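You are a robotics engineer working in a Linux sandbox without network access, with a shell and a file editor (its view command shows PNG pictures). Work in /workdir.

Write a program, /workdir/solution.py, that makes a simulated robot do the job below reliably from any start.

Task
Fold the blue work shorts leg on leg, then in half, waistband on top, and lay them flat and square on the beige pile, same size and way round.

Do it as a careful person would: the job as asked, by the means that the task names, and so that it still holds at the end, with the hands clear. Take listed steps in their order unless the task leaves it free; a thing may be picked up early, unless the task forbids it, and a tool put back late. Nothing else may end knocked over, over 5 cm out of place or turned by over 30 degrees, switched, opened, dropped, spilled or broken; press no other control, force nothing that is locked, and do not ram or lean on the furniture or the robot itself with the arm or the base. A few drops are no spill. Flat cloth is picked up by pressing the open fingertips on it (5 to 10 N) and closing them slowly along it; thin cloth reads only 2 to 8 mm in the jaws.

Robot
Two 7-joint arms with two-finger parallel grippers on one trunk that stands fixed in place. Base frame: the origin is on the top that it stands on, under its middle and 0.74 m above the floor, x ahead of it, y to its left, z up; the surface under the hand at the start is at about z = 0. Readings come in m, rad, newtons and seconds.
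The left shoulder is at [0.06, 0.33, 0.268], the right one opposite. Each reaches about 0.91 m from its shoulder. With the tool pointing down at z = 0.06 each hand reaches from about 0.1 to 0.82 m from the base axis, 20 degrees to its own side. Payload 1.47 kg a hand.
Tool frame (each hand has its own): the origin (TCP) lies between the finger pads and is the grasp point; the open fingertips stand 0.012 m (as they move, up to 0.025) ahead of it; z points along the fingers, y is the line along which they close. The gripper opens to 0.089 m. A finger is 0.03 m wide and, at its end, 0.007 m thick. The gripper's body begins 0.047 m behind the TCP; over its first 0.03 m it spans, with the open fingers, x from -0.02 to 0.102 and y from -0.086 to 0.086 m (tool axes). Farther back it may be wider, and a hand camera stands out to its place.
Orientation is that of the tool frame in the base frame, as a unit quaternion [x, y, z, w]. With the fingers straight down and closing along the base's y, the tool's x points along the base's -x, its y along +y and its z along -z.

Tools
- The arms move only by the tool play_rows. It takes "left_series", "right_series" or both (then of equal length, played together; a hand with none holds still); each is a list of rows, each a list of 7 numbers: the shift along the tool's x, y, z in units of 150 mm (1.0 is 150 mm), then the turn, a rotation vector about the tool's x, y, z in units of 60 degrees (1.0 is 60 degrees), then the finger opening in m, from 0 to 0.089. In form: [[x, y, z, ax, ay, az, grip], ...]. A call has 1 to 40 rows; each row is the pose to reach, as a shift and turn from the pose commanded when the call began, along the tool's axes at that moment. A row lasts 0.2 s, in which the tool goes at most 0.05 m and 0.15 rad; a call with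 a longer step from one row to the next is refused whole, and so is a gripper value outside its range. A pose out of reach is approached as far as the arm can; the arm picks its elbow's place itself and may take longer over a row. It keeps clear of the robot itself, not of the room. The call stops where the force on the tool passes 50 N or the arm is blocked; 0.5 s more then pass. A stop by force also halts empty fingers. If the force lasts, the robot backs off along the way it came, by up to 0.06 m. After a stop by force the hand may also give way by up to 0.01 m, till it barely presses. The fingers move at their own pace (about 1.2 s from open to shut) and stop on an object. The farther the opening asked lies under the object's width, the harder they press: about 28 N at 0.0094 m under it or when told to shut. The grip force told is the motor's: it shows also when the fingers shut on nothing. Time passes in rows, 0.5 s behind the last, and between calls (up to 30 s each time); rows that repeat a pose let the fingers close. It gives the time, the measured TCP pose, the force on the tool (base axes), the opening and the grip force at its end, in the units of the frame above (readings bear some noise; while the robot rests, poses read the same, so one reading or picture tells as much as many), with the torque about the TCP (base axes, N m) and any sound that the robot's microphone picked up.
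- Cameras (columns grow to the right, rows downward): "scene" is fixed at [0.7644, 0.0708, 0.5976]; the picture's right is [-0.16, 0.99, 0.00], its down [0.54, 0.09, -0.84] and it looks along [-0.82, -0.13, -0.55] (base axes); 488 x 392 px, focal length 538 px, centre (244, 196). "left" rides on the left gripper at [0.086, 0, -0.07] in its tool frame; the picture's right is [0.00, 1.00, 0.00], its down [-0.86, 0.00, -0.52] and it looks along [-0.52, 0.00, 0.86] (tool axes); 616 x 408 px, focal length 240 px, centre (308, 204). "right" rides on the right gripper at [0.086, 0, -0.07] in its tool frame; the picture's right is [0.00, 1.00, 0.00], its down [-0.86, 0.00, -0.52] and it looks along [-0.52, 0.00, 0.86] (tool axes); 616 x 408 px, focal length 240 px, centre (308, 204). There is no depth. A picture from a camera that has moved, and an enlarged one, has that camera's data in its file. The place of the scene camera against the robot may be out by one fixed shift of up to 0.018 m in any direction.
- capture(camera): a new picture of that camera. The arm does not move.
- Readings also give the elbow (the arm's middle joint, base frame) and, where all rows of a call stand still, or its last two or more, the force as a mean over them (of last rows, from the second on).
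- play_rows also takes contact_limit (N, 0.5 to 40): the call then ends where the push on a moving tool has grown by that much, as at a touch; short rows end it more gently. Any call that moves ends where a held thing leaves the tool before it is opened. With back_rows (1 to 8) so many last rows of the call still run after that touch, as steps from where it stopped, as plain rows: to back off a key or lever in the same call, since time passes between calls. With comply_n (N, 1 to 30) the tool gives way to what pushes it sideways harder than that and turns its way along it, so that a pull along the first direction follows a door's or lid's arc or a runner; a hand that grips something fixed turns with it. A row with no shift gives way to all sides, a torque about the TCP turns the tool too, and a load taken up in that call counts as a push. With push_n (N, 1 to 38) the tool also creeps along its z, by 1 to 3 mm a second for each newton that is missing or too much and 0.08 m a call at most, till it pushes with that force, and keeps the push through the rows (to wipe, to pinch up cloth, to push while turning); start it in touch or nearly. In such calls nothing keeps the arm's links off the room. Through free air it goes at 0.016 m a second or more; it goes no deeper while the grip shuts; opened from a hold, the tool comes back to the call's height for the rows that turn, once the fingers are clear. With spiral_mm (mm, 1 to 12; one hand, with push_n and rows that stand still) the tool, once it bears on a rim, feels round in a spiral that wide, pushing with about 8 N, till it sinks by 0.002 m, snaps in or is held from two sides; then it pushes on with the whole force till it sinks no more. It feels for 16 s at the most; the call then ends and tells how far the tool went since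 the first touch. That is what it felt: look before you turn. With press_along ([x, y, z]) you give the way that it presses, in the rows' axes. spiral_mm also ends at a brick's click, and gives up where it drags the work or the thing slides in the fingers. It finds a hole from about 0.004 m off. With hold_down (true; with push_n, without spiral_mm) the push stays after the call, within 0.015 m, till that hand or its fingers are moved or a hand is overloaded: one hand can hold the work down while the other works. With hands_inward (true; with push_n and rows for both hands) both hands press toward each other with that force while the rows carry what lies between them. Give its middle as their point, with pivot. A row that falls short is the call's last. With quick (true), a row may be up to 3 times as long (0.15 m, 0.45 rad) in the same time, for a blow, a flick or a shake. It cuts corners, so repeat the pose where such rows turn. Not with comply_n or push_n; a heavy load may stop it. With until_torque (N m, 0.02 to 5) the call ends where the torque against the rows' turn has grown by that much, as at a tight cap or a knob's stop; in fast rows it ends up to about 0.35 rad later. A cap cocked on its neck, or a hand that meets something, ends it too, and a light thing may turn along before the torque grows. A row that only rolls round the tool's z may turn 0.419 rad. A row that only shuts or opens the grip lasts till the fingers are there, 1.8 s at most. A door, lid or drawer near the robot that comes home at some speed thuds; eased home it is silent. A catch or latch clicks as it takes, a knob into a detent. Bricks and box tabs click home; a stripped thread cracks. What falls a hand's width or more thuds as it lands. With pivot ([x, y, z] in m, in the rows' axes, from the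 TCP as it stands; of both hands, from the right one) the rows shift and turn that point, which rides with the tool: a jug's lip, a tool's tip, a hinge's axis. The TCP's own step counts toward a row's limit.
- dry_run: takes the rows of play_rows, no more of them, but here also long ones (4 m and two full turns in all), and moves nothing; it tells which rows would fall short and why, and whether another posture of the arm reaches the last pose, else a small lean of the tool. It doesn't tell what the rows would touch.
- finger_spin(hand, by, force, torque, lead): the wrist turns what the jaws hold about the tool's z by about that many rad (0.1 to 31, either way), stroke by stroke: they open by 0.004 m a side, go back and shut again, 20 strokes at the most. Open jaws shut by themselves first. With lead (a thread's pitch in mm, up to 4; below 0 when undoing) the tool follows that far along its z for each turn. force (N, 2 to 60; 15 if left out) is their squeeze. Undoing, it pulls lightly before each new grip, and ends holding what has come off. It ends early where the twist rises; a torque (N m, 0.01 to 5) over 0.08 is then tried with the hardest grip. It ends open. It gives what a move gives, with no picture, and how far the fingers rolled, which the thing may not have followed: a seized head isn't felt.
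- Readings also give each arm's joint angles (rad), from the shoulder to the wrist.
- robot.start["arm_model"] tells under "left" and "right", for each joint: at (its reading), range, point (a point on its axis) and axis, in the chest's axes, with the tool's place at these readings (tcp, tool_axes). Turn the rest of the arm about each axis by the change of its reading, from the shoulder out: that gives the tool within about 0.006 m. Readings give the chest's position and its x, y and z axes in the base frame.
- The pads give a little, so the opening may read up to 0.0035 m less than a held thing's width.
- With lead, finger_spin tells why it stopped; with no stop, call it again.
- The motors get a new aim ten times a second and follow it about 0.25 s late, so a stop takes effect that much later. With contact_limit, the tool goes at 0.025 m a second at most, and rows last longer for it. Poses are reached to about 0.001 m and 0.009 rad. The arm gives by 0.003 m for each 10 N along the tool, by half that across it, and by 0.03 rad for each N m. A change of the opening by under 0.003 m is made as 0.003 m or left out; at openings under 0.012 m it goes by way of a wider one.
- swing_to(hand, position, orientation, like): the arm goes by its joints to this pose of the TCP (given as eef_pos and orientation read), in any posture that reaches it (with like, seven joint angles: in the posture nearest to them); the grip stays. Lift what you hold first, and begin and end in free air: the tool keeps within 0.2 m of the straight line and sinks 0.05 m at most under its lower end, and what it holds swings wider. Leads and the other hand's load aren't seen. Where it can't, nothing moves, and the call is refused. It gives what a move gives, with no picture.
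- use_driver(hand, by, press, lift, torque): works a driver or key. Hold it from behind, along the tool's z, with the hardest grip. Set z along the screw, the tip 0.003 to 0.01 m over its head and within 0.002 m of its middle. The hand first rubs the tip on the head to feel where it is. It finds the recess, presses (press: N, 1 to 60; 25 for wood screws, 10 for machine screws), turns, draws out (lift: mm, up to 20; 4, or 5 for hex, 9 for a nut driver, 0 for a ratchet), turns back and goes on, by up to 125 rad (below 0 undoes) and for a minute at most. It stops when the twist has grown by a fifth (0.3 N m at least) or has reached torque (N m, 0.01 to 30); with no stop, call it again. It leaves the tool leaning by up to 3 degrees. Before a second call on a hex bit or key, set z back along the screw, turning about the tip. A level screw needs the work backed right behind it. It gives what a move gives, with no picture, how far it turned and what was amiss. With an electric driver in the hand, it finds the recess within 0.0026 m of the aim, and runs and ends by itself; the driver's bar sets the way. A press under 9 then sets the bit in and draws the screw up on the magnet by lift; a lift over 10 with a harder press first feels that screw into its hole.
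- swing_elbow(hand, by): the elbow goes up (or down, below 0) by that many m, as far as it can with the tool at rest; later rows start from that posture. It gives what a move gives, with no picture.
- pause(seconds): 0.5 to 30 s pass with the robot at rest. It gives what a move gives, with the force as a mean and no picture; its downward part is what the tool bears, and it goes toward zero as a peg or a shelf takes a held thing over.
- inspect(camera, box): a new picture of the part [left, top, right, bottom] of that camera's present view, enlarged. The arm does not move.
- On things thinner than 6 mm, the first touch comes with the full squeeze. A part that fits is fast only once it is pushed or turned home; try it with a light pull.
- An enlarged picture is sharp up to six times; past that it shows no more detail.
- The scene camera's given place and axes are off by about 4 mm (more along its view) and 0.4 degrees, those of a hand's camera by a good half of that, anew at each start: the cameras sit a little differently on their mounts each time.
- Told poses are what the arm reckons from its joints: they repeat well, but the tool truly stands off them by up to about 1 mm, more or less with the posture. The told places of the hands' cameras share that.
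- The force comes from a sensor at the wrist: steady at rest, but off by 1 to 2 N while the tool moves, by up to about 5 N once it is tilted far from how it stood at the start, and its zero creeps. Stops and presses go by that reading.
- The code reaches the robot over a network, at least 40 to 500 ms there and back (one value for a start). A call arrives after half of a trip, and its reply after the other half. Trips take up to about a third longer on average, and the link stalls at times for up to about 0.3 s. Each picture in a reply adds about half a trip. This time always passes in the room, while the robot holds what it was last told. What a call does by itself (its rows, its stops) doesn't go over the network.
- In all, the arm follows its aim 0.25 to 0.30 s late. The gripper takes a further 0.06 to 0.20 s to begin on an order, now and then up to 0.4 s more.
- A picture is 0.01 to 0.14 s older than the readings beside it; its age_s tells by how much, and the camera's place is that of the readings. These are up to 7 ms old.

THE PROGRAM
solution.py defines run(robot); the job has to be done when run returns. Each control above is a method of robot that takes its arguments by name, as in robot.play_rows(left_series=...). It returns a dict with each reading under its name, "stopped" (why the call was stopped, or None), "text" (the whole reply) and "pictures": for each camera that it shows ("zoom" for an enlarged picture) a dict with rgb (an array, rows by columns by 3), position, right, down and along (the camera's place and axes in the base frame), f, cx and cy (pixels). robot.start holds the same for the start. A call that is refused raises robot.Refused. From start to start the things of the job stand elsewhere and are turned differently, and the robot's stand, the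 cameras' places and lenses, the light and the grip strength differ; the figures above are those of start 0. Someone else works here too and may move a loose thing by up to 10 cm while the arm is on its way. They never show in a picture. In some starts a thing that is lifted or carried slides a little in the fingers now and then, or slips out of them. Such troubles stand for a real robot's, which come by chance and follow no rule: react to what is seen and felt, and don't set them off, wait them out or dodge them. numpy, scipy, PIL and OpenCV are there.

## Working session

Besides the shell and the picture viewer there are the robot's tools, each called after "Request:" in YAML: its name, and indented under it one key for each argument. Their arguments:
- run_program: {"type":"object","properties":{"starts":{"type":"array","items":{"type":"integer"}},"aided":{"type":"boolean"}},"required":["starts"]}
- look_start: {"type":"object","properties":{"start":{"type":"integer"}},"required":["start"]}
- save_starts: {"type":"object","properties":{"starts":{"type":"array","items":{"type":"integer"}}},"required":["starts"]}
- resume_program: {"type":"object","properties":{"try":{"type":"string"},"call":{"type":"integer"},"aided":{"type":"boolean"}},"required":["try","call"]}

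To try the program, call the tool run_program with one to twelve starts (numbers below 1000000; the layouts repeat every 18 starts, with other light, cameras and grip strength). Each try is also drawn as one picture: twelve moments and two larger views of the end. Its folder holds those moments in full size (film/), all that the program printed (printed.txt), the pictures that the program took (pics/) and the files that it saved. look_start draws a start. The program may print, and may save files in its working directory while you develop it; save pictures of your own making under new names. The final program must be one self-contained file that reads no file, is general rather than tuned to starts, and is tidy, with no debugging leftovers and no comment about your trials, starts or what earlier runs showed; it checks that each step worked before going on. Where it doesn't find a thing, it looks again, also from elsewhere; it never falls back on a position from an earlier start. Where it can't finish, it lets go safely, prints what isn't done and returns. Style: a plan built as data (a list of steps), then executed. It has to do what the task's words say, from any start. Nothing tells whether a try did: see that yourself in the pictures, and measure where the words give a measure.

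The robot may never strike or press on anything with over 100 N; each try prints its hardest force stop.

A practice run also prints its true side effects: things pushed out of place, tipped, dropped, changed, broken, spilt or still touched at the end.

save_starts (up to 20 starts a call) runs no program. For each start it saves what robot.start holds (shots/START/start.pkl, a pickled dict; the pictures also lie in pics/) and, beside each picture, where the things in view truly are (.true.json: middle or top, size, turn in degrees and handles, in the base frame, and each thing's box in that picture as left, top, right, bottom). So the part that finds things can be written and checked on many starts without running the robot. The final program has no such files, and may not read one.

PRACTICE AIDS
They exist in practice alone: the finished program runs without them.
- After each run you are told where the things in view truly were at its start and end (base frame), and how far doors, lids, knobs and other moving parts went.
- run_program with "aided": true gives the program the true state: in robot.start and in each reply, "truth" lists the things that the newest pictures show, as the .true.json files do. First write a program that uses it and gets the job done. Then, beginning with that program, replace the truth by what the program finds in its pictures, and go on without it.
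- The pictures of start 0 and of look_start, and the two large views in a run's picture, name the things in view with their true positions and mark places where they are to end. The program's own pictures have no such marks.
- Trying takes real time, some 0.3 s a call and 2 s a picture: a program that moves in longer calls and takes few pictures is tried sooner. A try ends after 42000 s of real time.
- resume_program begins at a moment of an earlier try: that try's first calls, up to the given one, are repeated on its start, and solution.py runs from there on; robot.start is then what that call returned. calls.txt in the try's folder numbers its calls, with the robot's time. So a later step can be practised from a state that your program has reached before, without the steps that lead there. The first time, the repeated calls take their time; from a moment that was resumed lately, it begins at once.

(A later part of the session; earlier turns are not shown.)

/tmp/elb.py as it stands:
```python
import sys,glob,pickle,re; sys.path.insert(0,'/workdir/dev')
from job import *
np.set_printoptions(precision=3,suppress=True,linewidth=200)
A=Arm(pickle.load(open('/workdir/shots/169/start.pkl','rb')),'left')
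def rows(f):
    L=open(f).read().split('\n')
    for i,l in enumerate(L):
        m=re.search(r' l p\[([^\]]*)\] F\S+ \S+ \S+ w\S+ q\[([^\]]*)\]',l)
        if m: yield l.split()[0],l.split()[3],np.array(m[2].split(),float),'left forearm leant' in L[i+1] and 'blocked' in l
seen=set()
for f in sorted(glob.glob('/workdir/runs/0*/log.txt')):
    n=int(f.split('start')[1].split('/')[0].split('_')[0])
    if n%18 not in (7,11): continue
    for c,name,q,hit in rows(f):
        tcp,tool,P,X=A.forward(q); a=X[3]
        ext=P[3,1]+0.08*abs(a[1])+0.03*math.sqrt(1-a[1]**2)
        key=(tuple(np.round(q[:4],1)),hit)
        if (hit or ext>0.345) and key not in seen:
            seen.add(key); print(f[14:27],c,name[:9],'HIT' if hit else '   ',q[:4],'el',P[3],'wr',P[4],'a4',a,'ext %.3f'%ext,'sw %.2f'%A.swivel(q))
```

```bash
cd /workdir; python3 dev/zoom.py 0.045 0.22 3 018_start169/s119 018_start198/s097 018_start203/s107 018_start204/s215 018_start206/s144; python3 /tmp/elb.py; cat dev/kin.py dev/t2.py
```

```text
/workdir/runs/018_start169/s119_left_pile.pkl corners [[0.12, -0.153], [0.115, 0.13], [-0.082, 0.133], [-0.139, -0.152]] top 0.076 open 0.31 ['name', 'centre', 'corners', 'top_z', 'own_corners', 'lies_open', 'neck']
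/workdir/runs/018_start198/s097_right_pile.pkl corners [[0.12, 0.126], [-0.055, 0.134], [-0.158, -0.142], [0.114, -0.151]] top 0.073 open 0.31 ['name', 'centre', 'corners', 'top_z', 'own_corners', 'lies_open', 'neck']
/workdir/runs/018_start203/s107_left_pile.pkl corners [[0.117, -0.143], [0.119, 0.105], [-0.075, 0.13], [-0.149, -0.129]] top 0.08 open 0.29 ['name', 'centre', 'corners', 'top_z', 'own_corners', 'lies_open', 'neck']
/workdir/runs/018_start204/s215_left_pile.pkl corners [[0.148, -0.089], [0.115, 0.17], [-0.139, 0.029], [-0.126, -0.163]] top 0.091 open 0.33 ['name', 'centre', 'corners', 'top_z', 'own_corners', 'lies_open', 'neck']
/workdir/runs/018_start206/s144_left_pile.pkl corners [[0.141, 0.132], [-0.075, 0.114], [-0.128, -0.146], [0.125, -0.154]] top 0.076 open 0.31 ['name', 'centre', 'corners', 'top_z', 'own_corners', 'lies_open', 'neck']
011_start43/l [1 swing_to HIT [ 0.51 -0.07  0.09  1.64] el [0.085 0.31  0.564] wr [0.368 0.116 0.642] a4 [0.564 0.825 0.006] ext 0.393 sw -0.01
011_start43/l [5 swing_to HIT [ 0.52 -0.08  0.1   1.66] el [0.082 0.311 0.564] wr [0.361 0.111 0.638] a4 [0.581 0.814 0.008] ext 0.394 sw -0.01
011_start43/l [63 swing_to     [ 0.05 -0.74  0.47  2.19] el [-0.104  0.314  0.516] wr [0.193 0.152 0.611] a4 [0.379 0.874 0.305] ext 0.399 sw -0.60
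011_start43/l [66 swing_elb     [-0.01 -0.75  0.5   2.19] el [-0.106  0.303  0.514] wr [0.196 0.151 0.608] a4 [0.342 0.881 0.327] ext 0.388 sw -0.63
011_start43/l [77 play_rows     [ 0.18 -0.68  1.11  2.58] el [-0.112  0.313  0.511] wr [0.086 0.051 0.387] a4 [0.765 0.313 0.563] ext 0.367 sw -0.66
012_start133/ [1 swing_to HIT [ 0.38 -0.09  0.22  1.66] el [0.079 0.31  0.565] wr [0.361 0.116 0.641] a4 [0.564 0.826 0.02 ] ext 0.393 sw -0.03
012_start133/ [41 play_rows     [ 0.07 -0.88  1.16  2.58] el [-0.155  0.297  0.471] wr [0.083 0.052 0.389] a4 [0.611 0.357 0.707] ext 0.353 sw -0.88
012_start133/ [42 swing_to     [ 0.07 -0.72  0.46  2.19] el [-0.099  0.318  0.519] wr [0.198 0.153 0.609] a4 [0.396 0.871 0.293] ext 0.402 sw -0.56
012_start133/ [49 play_rows     [-0.36 -0.44  0.4   2.22] el [-0.009  0.282  0.554] wr [0.342 0.281 0.548] a4 [0.005 0.986 0.166] ext 0.366 sw -0.23
012_start133/ [74 swing_to     [ 0.08 -0.74  0.44  2.2 ] el [-0.104  0.32   0.517] wr [0.193 0.159 0.611] a4 [0.386 0.877 0.287] ext 0.405 sw -0.57
013_start151/ [1 swing_to HIT [ 0.39 -0.1   0.19  1.76] el [0.077 0.312 0.565] wr [0.367 0.121 0.611] a4 [0.547 0.837 0.019] ext 0.396 sw -0.03
013_start151/ [63 swing_to     [ 0.1  -0.76  0.44  2.22] el [-0.109  0.324  0.513] wr [0.186 0.158 0.607] a4 [0.398 0.869 0.293] ext 0.409 sw -0.58
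013_start151/ [73 play_rows     [-0.73 -0.29  0.92  1.92] el [0.048 0.263 0.558] wr [0.393 0.2   0.576] a4 [0.164 0.96  0.227] ext 0.348 sw -0.30
016_start169/ [1 swing_to HIT [ 0.65 -0.18  0.19  1.77] el [0.053 0.323 0.566] wr [0.281 0.066 0.635] a4 [0.742 0.669 0.034] ext 0.399 sw -0.05
016_start169/ [16 play_rows     [ 0.56 -0.2   0.22  1.83] el [0.047 0.324 0.566] wr [0.293 0.08  0.621] a4 [0.7   0.713 0.043] ext 0.402 sw -0.06
016_start169/ [17 swing_elb     [-0.35 -0.37  0.93  1.82] el [0.002 0.264 0.553] wr [0.286 0.068 0.62 ] a4 [0.497 0.818 0.29 ] ext 0.347 sw -0.43
018_start169/ [3 swing_to     [-0.3  -0.67  0.51  1.88] el [-0.072  0.262  0.526] wr [0.225 0.175 0.692] a4 [0.108 0.947 0.303] ext 0.348 sw -0.70
018_start169/ [18 play_rows HIT [-1.53  0.02  1.81  1.99] el [0.111 0.321 0.561] wr [0.442 0.225 0.494] a4 [ 0.276  0.961 -0.02 ] ext 0.406 sw 0.02
018_start169/ [19 swing_elb HIT [-1.44 -0.06  1.72  1.99] el [0.108 0.298 0.56 ] wr [0.44  0.207 0.489] a4 [0.276 0.959 0.059] ext 0.383 sw -0.07
018_start169/ [20 play_rows     [-1.44 -0.06  1.72  1.99] el [0.108 0.298 0.56 ] wr [0.44  0.207 0.489] a4 [0.276 0.959 0.059] ext 0.383 sw -0.07
018_start169/ [91 play_rows     [-0.34 -0.43  0.4   2.22] el [-0.007  0.284  0.555] wr [0.344 0.277 0.545] a4 [0.027 0.986 0.162] ext 0.368 sw -0.23
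018_start169/ [110 play_rows     [-0.06 -1.32  0.38  2.41] el [-0.21   0.294  0.388] wr [0.058 0.204 0.595] a4 [0.036 0.932 0.359] ext 0.379 sw -1.55
018_start169/ [111 play_rows     [-0.59 -0.32  0.87  2.7 ] el [0.032 0.263 0.557] wr [0.307 0.248 0.338] a4 [0.244 0.939 0.24 ] ext 0.348 sw -0.25
018_start209/ [7 swing_to     [-0.01 -0.86  0.42  2.26] el [-0.131  0.306  0.496] wr [0.177 0.182 0.609] a4 [0.257 0.916 0.309] ext 0.392 sw -0.69
018_start209/ [14 play_rows     [-0.67 -0.34  0.77  1.97] el [0.034 0.263 0.557] wr [0.383 0.232 0.581] a4 [0.069 0.97  0.232] ext 0.347 sw -0.32
018_start209/ [48 swing_to     [-0.01 -0.85  0.42  2.26] el [-0.128  0.306  0.498] wr [0.181 0.182 0.608] a4 [0.26  0.916 0.306] ext 0.392 sw -0.68
018_start209/ [84 play_rows HIT [-0.62 -0.28  0.66  2.02] el [0.045 0.28  0.561] wr [0.396 0.273 0.56 ] a4 [0.021 0.985 0.169] ext 0.364 sw -0.22
018_start209/ [127 play_rows     [0.03 0.05 0.78 2.55] el [0.111 0.291 0.559] wr [0.274 0.107 0.309] a4 [ 0.723  0.69  -0.035] ext 0.368 sw 0.04
018_start209/ [134 play_rows     [ 0.41 -0.11  0.53  2.16] el [0.061 0.3   0.564] wr [0.266 0.031 0.47 ] a4 [0.805 0.591 0.055] ext 0.372 sw -0.06
018_start209/ [145 play_rows     [ 0.14 -0.84  1.11  2.62] el [-0.147  0.311  0.481] wr [0.083 0.064 0.387] a4 [0.654 0.357 0.667] ext 0.368 sw -0.82
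018_start209/ [182 play_rows HIT [-0.58 -0.28  0.63  2.03] el [0.043 0.282 0.561] wr [0.394 0.271 0.558] a4 [0.031 0.986 0.163] ext 0.366 sw -0.22
018_start209/ [183 play_rows     [-0.58 -0.28  0.63  2.03] el [0.043 0.282 0.561] wr [0.394 0.271 0.558] a4 [0.031 0.986 0.163] ext 0.366 sw -0.22
"""kinematic stand-in for the robot: least-norm tracking of rows"""
import sys, pickle, math
sys.path.insert(0, "/workdir/dev")
import numpy as np
from scipy.spatial.transform import Rotation as Rot
from base import Chain, HANDS
class Refused(Exception): pass
def track(ch, q, p, R, n=4):
    for it in range(n):
        pe, Re, P, A = ch.fk(q)
        e = np.r_[p - pe, 0.3 * Rot.from_matrix(R @ Re.T).as_rotvec()]
        J = np.r_[np.cross(A, pe - P).T, 0.3 * A.T]
        dq = J.T @ np.linalg.solve(J @ J.T + 1e-4 * np.eye(6), e)
        q = np.clip(q + dq * min(1, 0.2 / max(abs(dq).max(), 1e-9)), ch.range[:, 0], ch.range[:, 1])
        if np.linalg.norm(e) < 5e-4: break
    pe, Re, P, A = ch.fk(q)
    return q, np.linalg.norm(np.r_[p - pe, 0.3 * Rot.from_matrix(R @ Re.T).as_rotvec()])
class Mock:
    Refused = Refused
    def __init__(s, layout):
        s.start = pickle.load(open(f"/workdir/shots/{layout}/start.pkl", "rb"))
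        s.ch = {h: Chain(s.start, h) for h in HANDS}
        s.q = {h: np.array(s.start[h + "_joint angles"]) for h in HANDS}
        s.w = {h: 0.089 for h in HANDS}
        s.t = 0; s.trace = []; s.tag = ""
    def reply(s):
        r = dict(stopped=None, text="", t=round(s.t, 1), pictures={})
        for h in HANDS:
            p, R, P, A = s.ch[h].fk(s.q[h])
            r.update({h + "_eef_pos": list(p), h + "_orientation": list(Rot.from_matrix(R).as_quat()), h + "_wrist_force": [0, 0, 0], h + "_width": max(s.w[h], 0.007),
                      h + "_grip_force": 0, h + "_joint angles": list(s.q[h]), h + "_elbow": list(P[3])})
        return r
    def play_rows(s, left_series=None, right_series=None, quick=False, **kw):
        ser = {h: v for h, v in (("left", left_series), ("right", right_series)) if v}
        assert len({len(v) for v in ser.values()}) == 1
        n = len(next(iter(ser.values()))); assert 1 <= n <= 40
        base = {h: s.ch[h].fk(s.q[h])[:2] for h in ser}; prev = dict(base); k = 3 if quick else 1
        for i in range(n):
            err = {}
            for h, v in ser.items():
                p0, R0 = base[h]; r = np.array(v[i])
                p = p0 + R0 @ r[:3] * 0.15; R = R0 @ Rot.from_rotvec(r[3:6] * math.pi / 3).as_matrix()
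                d = Rot.from_matrix(prev[h][1].T @ R).as_rotvec()
                if np.linalg.norm(p - prev[h][0]) > 0.05 * k or np.linalg.norm(d) > 0.15 * k: raise Refused(f"step too long {h} {i}")
                assert 0 <= r[6] <= 0.089
                q0 = s.q[h]
                for f in (0.5, 1): s.q[h], e = track(s.ch[h], s.q[h], prev[h][0] + f * (p - prev[h][0]), prev[h][1] @ Rot.from_rotvec(f * d).as_matrix())
                err[h] = (e, abs(s.q[h] - q0).max())
                prev[h] = (p, R); s.w[h] = r[6]
            s.t += 0.2; s.trace.append((s.tag, s.t, dict(s.q), err))
        s.t += 0.8
        return s.reply()
    def swing_to(s, hand, position, orientation, like):
        q0 = s.q[hand]
        q, e = track(s.ch[hand], np.array(like), np.array(position), Rot.from_quat(orientation).as_matrix(), 30)
        for f in np.linspace(0.1, 1, 10):
            s.q[hand] = q0 + f * (q - q0); s.trace.append((s.tag, s.t, dict(s.q), {hand: (e, 0)}))
        s.t += 3
        return s.reply()
    def swing_elbow(s, hand, by):
        from core import Arm, as_pose
        a = Arm(s.start, hand); q = s.q[hand]; tcp, tool, P, A = a.forward(q); pose = as_pose(tcp, tool, 0); z = P[3, 2] + by
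        sw = a.swivel(q); d = 0.02 * np.sign(sw) * (1 if by < 0 else -1)
        for i in range(100):
            sw += d; q = a.solve(q, pose, sw)[0]
            if (a.forward(q)[2][3, 2] - z) * by >= 0 or abs(sw) < 0.02: break
        s.q[hand] = q; s.t += 2; s.swings = getattr(s, "swings", []) + [(s.tag, round(by, 3))]
        return s.reply()
    def pause(s, seconds): s.t += seconds; return s.reply()
import sys; sys.path.insert(0,'/workdir/dev')
from core import *
from kin import Mock
np.set_printoptions(precision=2,suppress=True,linewidth=200)
L,R="left","right"
def report(m):
    tags=[]
    for t in m.trace:
        if not tags or tags[-1][0]!=t[0]: tags.append((t[0],[]))
        tags[-1][1].append(t)
    arm={h:Arm(m.start,h) for h in HANDS}
    for tag,tr in tags:
        s=f"{tag:10s} t{tr[-1][1]:5.1f}"
        for h in HANDS:
            if not any(h in t[3] for t in tr): s+=" "*78; continue
            ym=-9; pole=9
            for t in tr:
                tcp,_,P,A=arm[h].forward(t[2][h])
                pts=np.concatenate([np.linspace(a,b,8) for a,b in ((P[0],P[2]),(P[2],P[3]),(P[3],P[4]),(P[4],P[6]),(P[6],tcp))])
                hi=pts[(pts[:,2]>0.535)]
                if len(hi): ym=max(ym,(hi[:,1]*SIDE[h]).max())
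                pole=min(pole,np.linalg.norm(pts[:,:2]-[-0.02,0],axis=1).min())
            e=max(t[3][h][0] for t in tr if h in t[3]); v=max(t[3][h][1] for t in tr if h in t[3])
            q=tr[-1][2][h]
            s+=f" | {h[0]} y{ym:5.2f} pole{pole:4.2f} e{e:5.3f} v{v:4.2f} sw{arm[h].swivel(q):5.2f} "+" ".join(f"{x:4.1f}" for x in q)
        print(s)
def side(h,p,tilt=1.35):
    d=np.array([0,-SIDE[h]])
    return np.r_[p,tilt*d,SIDE[h]*math.pi/2]
if __name__=="__main__":
    m=Mock(7); a=Rig(m); P={h:a.arm[h].pose for h in HANDS}
    sw=float(sys.argv[1]); a.fence={L:(np.array([0,1.]),float(sys.argv[2]))}
    m.tag='init'; a.swing(R,P[R]([0.4,-0.3,0.35]),0); a.swing(L,P[L]([0.42,0.1,0.3]),sw)
    m.tag='survey'; a.move({R:[np.r_[0.4,-0.25,0.5,0.27,0,0]]},0.45)
    m.tag='pinch'; a.move({R:[P[R]([0.3,-0.25,0.13]),P[R]([0.3,-0.25,0.03])]},0.45)
    m.tag='hang'; a.move({R:[P[R]([0.3,-0.25,0.13]),P[R]([0.36,-0.15,0.55]),P[R]([0.36,-0.15,0.85])]},0.35)
    m.tag='look1'; a.move({L:[side(L,[0.54,0.1,0.45],1.2)]},0.45)
    m.tag='look2'; a.move({L:[side(L,[0.32,0.1,0.45],1.2)]},0.45)
    m.tag='grasp'; a.move({L:[side(L,[0.36,-0.03,0.35]),side(L,[0.36,-0.15,0.35])]},0.2)
    m.tag='swap'; a.move({L:[side(L,[0.36,-0.02,0.6]),P[L]([0.36,-0.12,0.85],0)],R:[P[R]([0.36,-0.3,0.65]),side(R,[0.4,-0.38,0.58],0.6)]},0.3)
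    m.tag='look1'; a.move({R:[side(R,[0.54,-0.4,0.3],1.2)]},0.45)
    m.tag='look2'; a.move({R:[side(R,[0.32,-0.4,0.3],1.2)]},0.45)
    m.tag='grasp'; a.move({R:[side(R,[0.36,-0.27,0.18]),side(R,[0.36,-0.15,0.18])]},0.2)
    m.tag='spread'; a.move({L:[P[L]([0.5,0.0,0.65],0.3),P[L]([0.6,0.08,0.45],0.7)],R:[side(R,[0.5,-0.4,0.35],0.8),P[R]([0.6,-0.56,0.45],-0.8)]},0.3)
    m.tag='lay'; a.move({L:[P[L]([0.3,0.08,0.12],0.7),P[L]([0.17,0.08,0.07],0.7)],R:[P[R]([0.3,-0.56,0.12],-0.8),P[R]([0.17,-0.56,0.05],-0.8)]},0.2)
    m.tag='survey'; a.move({L:[P[L]([0.2,0.08,0.17],0.7),P[L]([0.4,0.12,0.25])],R:[P[R]([0.2,-0.56,0.17],-0.8),np.r_[0.4,-0.25,0.5,0.27,0,0]]},0.45)
    m.tag='pinchW'; a.move({L:[P[L]([0.45,-0.12,0.13],-0.8),P[L]([0.45,-0.12,0.03],-0.8)],R:[P[R]([0.45,-0.38,0.13],0.8),P[R]([0.45,-0.38,0.03],0.8)]},0.3)
    m.tag='liftW'; a.move({L:[P[L]([0.45,-0.08,0.4],-0.4),P[L]([0.65,-0.05,0.58],0)],R:[P[R]([0.45,-0.38,0.4],0.4),P[R]([0.65,-0.4,0.58],0)]},0.3)
    m.tag='layW'; a.move({L:[P[L]([0.4,-0.05,0.2],0.7),P[L]([0.24,-0.05,0.04],0.7)],R:[P[R]([0.4,-0.4,0.2],-0.7),P[R]([0.24,-0.4,0.04],-0.7)]},0.2)
    m.tag='survey'; a.move({L:[P[L]([0.24,-0.05,0.17],0.7),P[L]([0.4,0.12,0.25])],R:[P[R]([0.24,-0.4,0.17],-0.7),np.r_[0.4,-0.25,0.5,0.27,0,0]]},0.45)
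    m.tag='fold'; a.move({R:[P[R]([0.24,-0.4,0.13],-0.8),P[R]([0.24,-0.4,0.03],-0.8),P[R]([0.24,-0.22,0.17],0),P[R]([0.24,-0.05,0.04],0.8),P[R]([0.24,-0.05,0.14],0.8)]},0.2)
    m.tag='pinchN'; a.move({L:[P[L]([0.24,-0.05,0.13],0.8),P[L]([0.24,-0.05,0.03],0.8)],R:[P[R]([0.24,-0.21,0.13],-0.8),P[R]([0.24,-0.21,0.03],-0.8)]},0.3)
    m.tag='liftN'; a.move({L:[P[L]([0.35,0,0.4],0.8),P[L]([0.2,0.15,0.6],0.8)],R:[P[R]([0.35,-0.16,0.4],-0.8),P[R]([0.22,-0.02,0.6],-0.8)]},0.3)
    m.tag='drape'; a.move({L:[P[L]([0.45,0.25,0.3],0.8),P[L]([0.2,0.18,0.06],0.8)],R:[P[R]([0.49,0.08,0.3],-0.8),P[R]([0.24,0.01,0.06],-0.8)]},0.2)
    report(m); print(m.swings)
```

View /tmp/m.png

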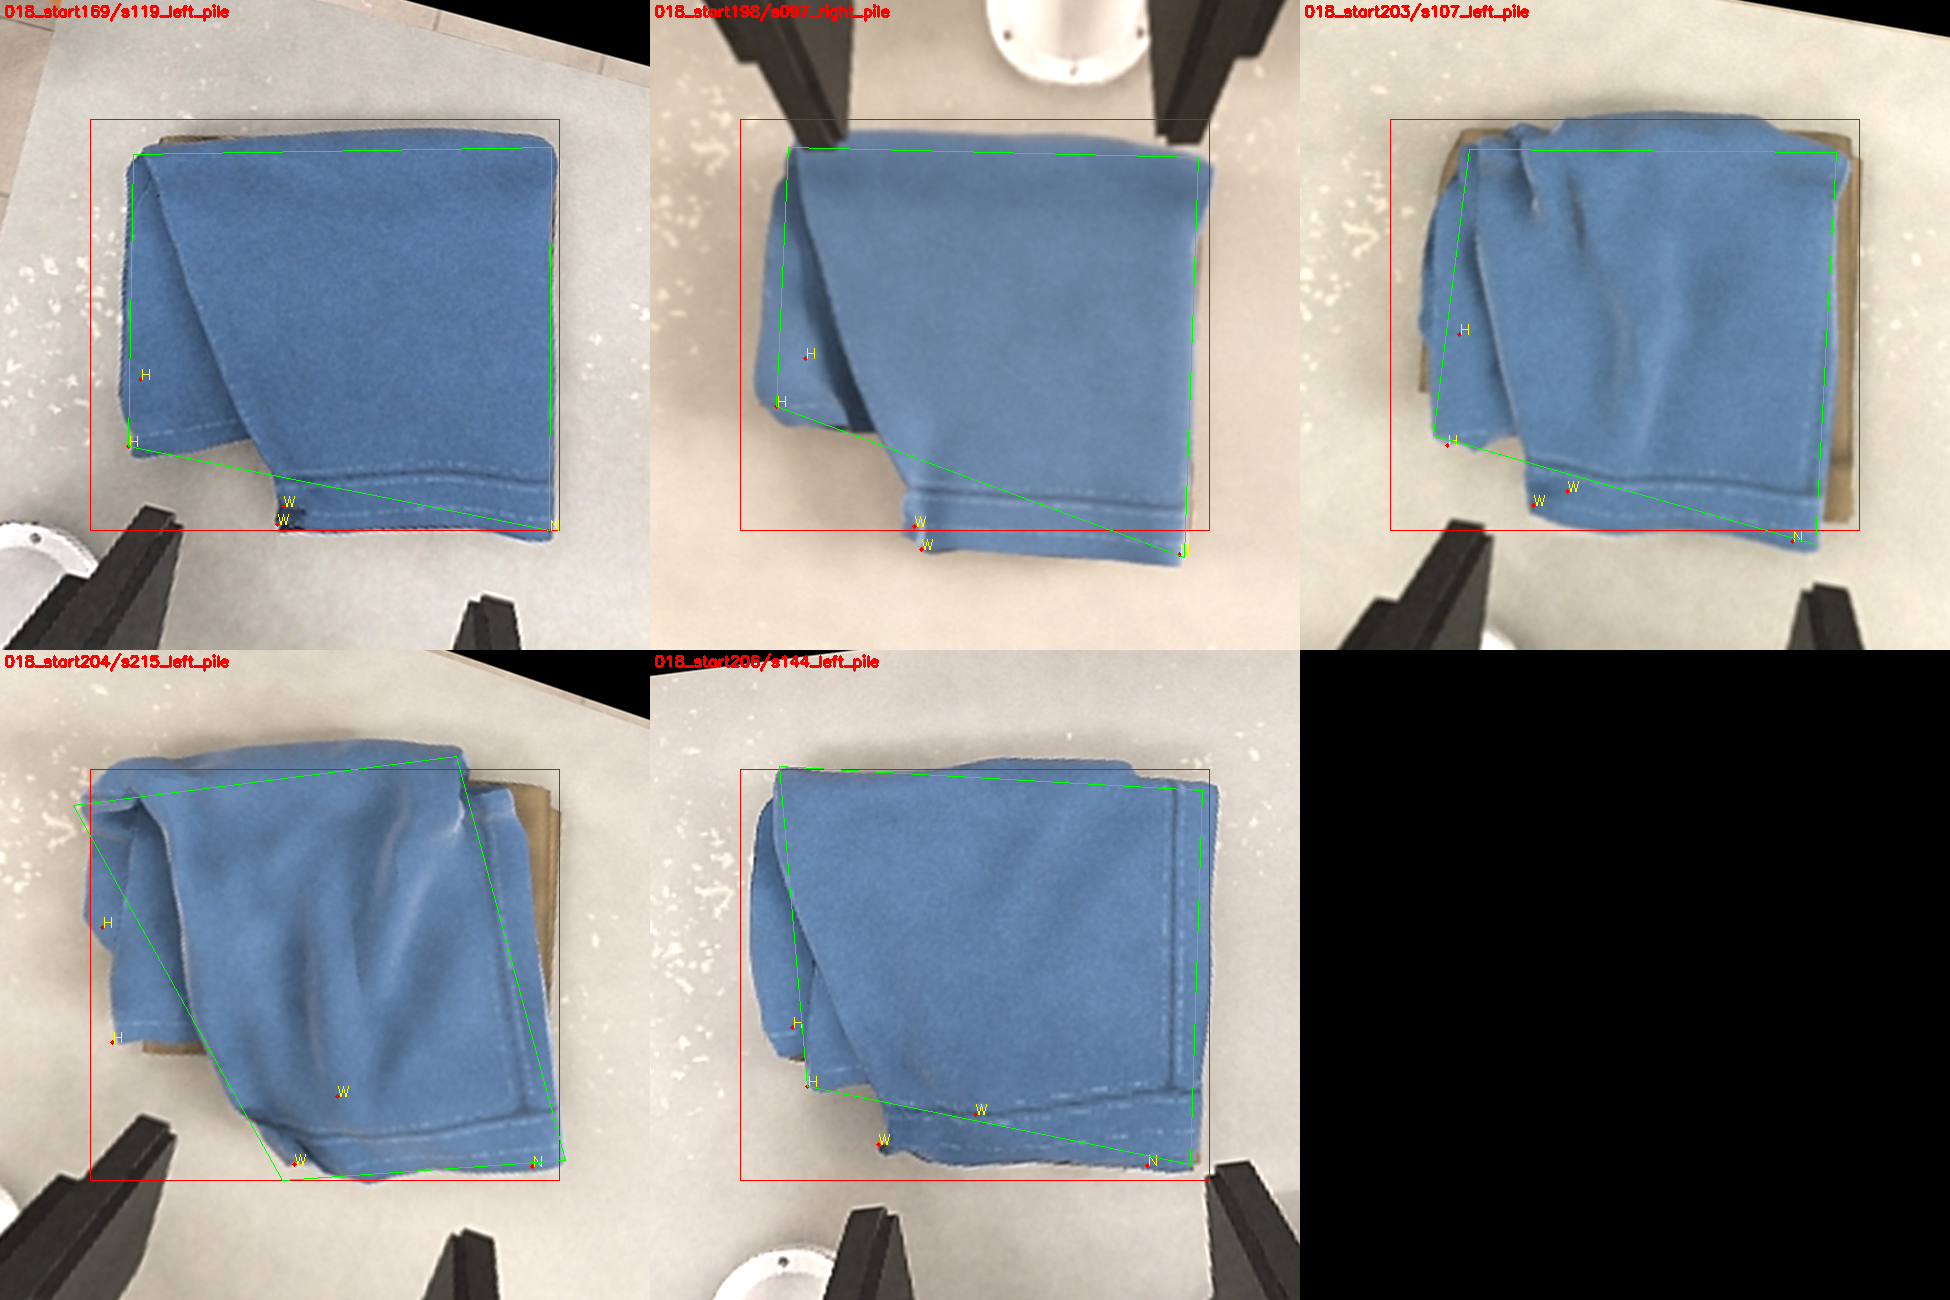

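```bash
cd /workdir; ls runs | grep -E "^01[5-8]"; for d in runs/016_*; do ls $d/*.png | tail -1; done; python3 dev/zoom.py 0.045 0.22 3 $(for d in runs/016_*; do ls $d/*_pile.png 2>/dev/null | tail -1 | sed 's#runs/##; s#_[a-z]*_pile.png##'; done) | cut -c1-170; diff <(cat dev/old/v016/job.py) dev/job.py
```

```text
015_start127
016_start162
016_start164
016_start165
016_start166
016_start169
016_start178
018_start169
018_start198
018_start203
018_start204
018_start206
018_start209
runs/016_start162/s098_right_pile.png
runs/016_start164/s095_left_pile.png
runs/016_start165/s109_left_pile.png
runs/016_start166/s104_left_pile.png
runs/016_start169/film.png
runs/016_start178/s097_left_pile.png
/workdir/runs/016_start162/s098_right_pile.pkl corners [[0.145, 0.08], [0.022, 0.145], [-0.15, -0.149], [0.093, -0.188]] top 0.083 open 0.3 ['name', 'centre', 'corners', 
/workdir/runs/016_start164/s095_left_pile.pkl corners [[0.144, -0.143], [0.138, 0.117], [-0.045, 0.17], [-0.111, -0.16]] top 0.069 open 0.31 ['name', 'centre', 'corners',
/workdir/runs/016_start165/s109_left_pile.pkl corners [[0.138, -0.155], [0.136, 0.122], [-0.051, 0.154], [-0.106, -0.176]] top 0.071 open 0.31 ['name', 'centre', 'corners
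/workdir/runs/016_start166/s104_left_pile.pkl corners [[0.148, 0.111], [-0.045, 0.174], [-0.109, -0.158], [0.139, -0.141]] top 0.074 open 0.31 ['name', 'centre', 'corners
/workdir/runs/016_start178/s097_left_pile.pkl corners [[0.135, 0.13], [-0.05, 0.15], [-0.115, -0.16], [0.145, -0.143]] top 0.073 open 0.31 ['name', 'centre', 'corners', '
8a9
> W_TURN = (0.018, 0.02, 0.05, 0.035)
185,192d185
<     def make_room(self, hand, point):
<         """Takes the other hand aside if it is near a point that this one has to reach."""
<         other = OTHER[hand]
<         pose = self.rig.where(other)
<         if SIDE[other] * (pose[1] - point[1]) < 0.24:
<             y = np.clip(point[1] + 0.3 * SIDE[other], -0.55, 0.55)
<             self.rig.move({other: [self.arm[other].pose([0.42, y, np.clip(pose[2], 0.2, 0.3)])]}, 0.4)
< 
222c215
<         self.make_room(hand, point)
---
>         self.rig.make_room(hand, point)
230c223
<         self.make_room(hand, top)
---
>         self.rig.make_room(hand, top)
335c328,329
<         the pile and the robot, and with the spots (place on the cloth, hands, need for bare table) in reach."""
---
>         the pile and the robot, and with some spots in reach. A spot is a place on the cloth, the hands that will go
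>         there, and how much it matters that it is on the table and that it is clear of the pile."""
339,340c333,334
<         track = [((along, SIDE[h] * half), [h], 0.0) for h in HANDS for along in (0.0, 0.15)]
<         for turn in np.radians(np.arange(-50, 51, 10)):
---
>         track = [((along, SIDE[h] * half), [h], 0, 0) for h in HANDS for along in (0.0, 0.15)]
>         for turn in np.radians(np.arange(-50, 51, 5)):
345c339
<             for local, hands, weight in spots + track:
---
>             for local, hands, weight, clear in spots + track:
349c343
<                 score -= weight * np.maximum(0.06 - abs(on_pile), 0.04 * (on_pile > 0))
---
>                 score -= clear * np.maximum(0.06 - abs(on_pile), 0.04 * (on_pile > 0))
403c397
<         spots = [((0.35, s * 0.17), [h], 8) for h, s in SIDE.items()] + [((0, s * 0.3), [], 1) for s in (-1, 1)]
---
>         spots = [((0.35, s * 0.17), [h], 8, 8) for h, s in SIDE.items()] + [((0, s * 0.3), [], 1, 1) for s in (-1, 1)]
427,428c421,422
<         spots = [((0.0, -0.17), [mover], 8), ((0.0, 0.17), [mover], 6), ((0.2, -0.26), [mover], 4),
<                  ((0.4, 0.26), [mover], 0), ((0.24, 0.0), [mover], 8), ((0.24, 0.25), [OTHER[mover]], 12)]
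---
>         spots = [((0.0, -0.17), [mover], 8, 8), ((0.0, 0.17), [mover], 6, 6), ((0.2, -0.26), [mover], 4, 4),
>                  ((0.4, 0.27), [mover], 0, 6), ((0.24, 0.0), [mover], 8, 8), ((0.24, 0.25), [OTHER[mover]], 12, 12)]
430c424
<                            [((s, w * seams), hands, weight) for (s, w), hands, weight in spots])
---
>                            [((s, w * seams), *needs) for (s, w), *needs in spots])
444c438
<         if covered.mean() < 0.95:
---
>         if covered.mean() < 0.965 - 0.015 * self.lays:
449c443
<     def turn_over(self, point, way, end, end_way):
---
>     def turn_over(self, point, way, end, end_way, width=0.05, stroke=0.035):
452,453c446,447
<         self.make_room(hand, end)
<         self.pinch({hand: self.closing(hand, point, way)})
---
>         rig.make_room(hand, end)
>         self.pinch({hand: self.closing(hand, point, way)}, width)
464c458
<             height = TIPS + 0.018 + 0.8 * radius * rise + share * self.floor(end)
---
>             height = TIPS + 0.018 + 0.8 * radius * rise + share * self.floor(end - (stroke + 0.01) * end_way)
468c462
<         self.release([hand], stroke=-0.035 * end_way)
---
>         self.release([hand], stroke=-stroke * end_way)
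475c469
<         point = shorts.at(start + (0.016, 0.018))
---
>         point = shorts.at(start + (0.016, W_TURN[0]))
481c475
<         self.turn_over(point, way, shorts.at((end[0] + 0.016, min(end[1], WAIST) - 0.018)) + 0.02 * mirrored, mirrored)
---
>         self.turn_over(point, way, shorts.at((start[0] + 0.011, min(end[1], WAIST) - W_TURN[0])) + W_TURN[1] * mirrored, mirrored, *W_TURN[2:])
491c485
<         self.turn_over(tip + 0.02 * way, way, shorts.at(hem) + 0.04 * end_way, end_way)
---
>         self.turn_over(tip + 0.02 * way, way, shorts.at(hem - (0.032, 0.017)), end_way)
497c491,493
<         self.shorts, self.lower_edge = strip, lower_edge
---
>         if abs(shorts.local(strip.at(STRIP)) - STRIP).max() > 0.025:
>             self.shorts = strip
>         self.lower_edge = lower_edge
501c497
<         shorts, pile, line = self.shorts, self.pile, FOLD - 0.008
---
>         shorts, pile, line = self.shorts, self.pile, FOLD - 0.004
523c519
<         self.move_pairs([self.pair(there, -0.025, half, top + line + 0.03)], 0.15)
---
>         self.move_pairs([self.pair(there, -0.035, half, top + line + 0.03)], 0.15)
525c521
<         way = ((0.02, line - 0.03), (FOLD - 0.055, 0.06), (FOLD - 0.015, 0.018))
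---
>         way = ((0.01, line - 0.03), (FOLD - 0.07, 0.06), (FOLD - 0.03, 0.018))
544a541
>         self.rig.duck()
600c597
<             troubles, troubled = troubles + 1, True
---
>             troubles, troubled = troubles + (5 if "blocked" in str(trouble) else 1), True
```

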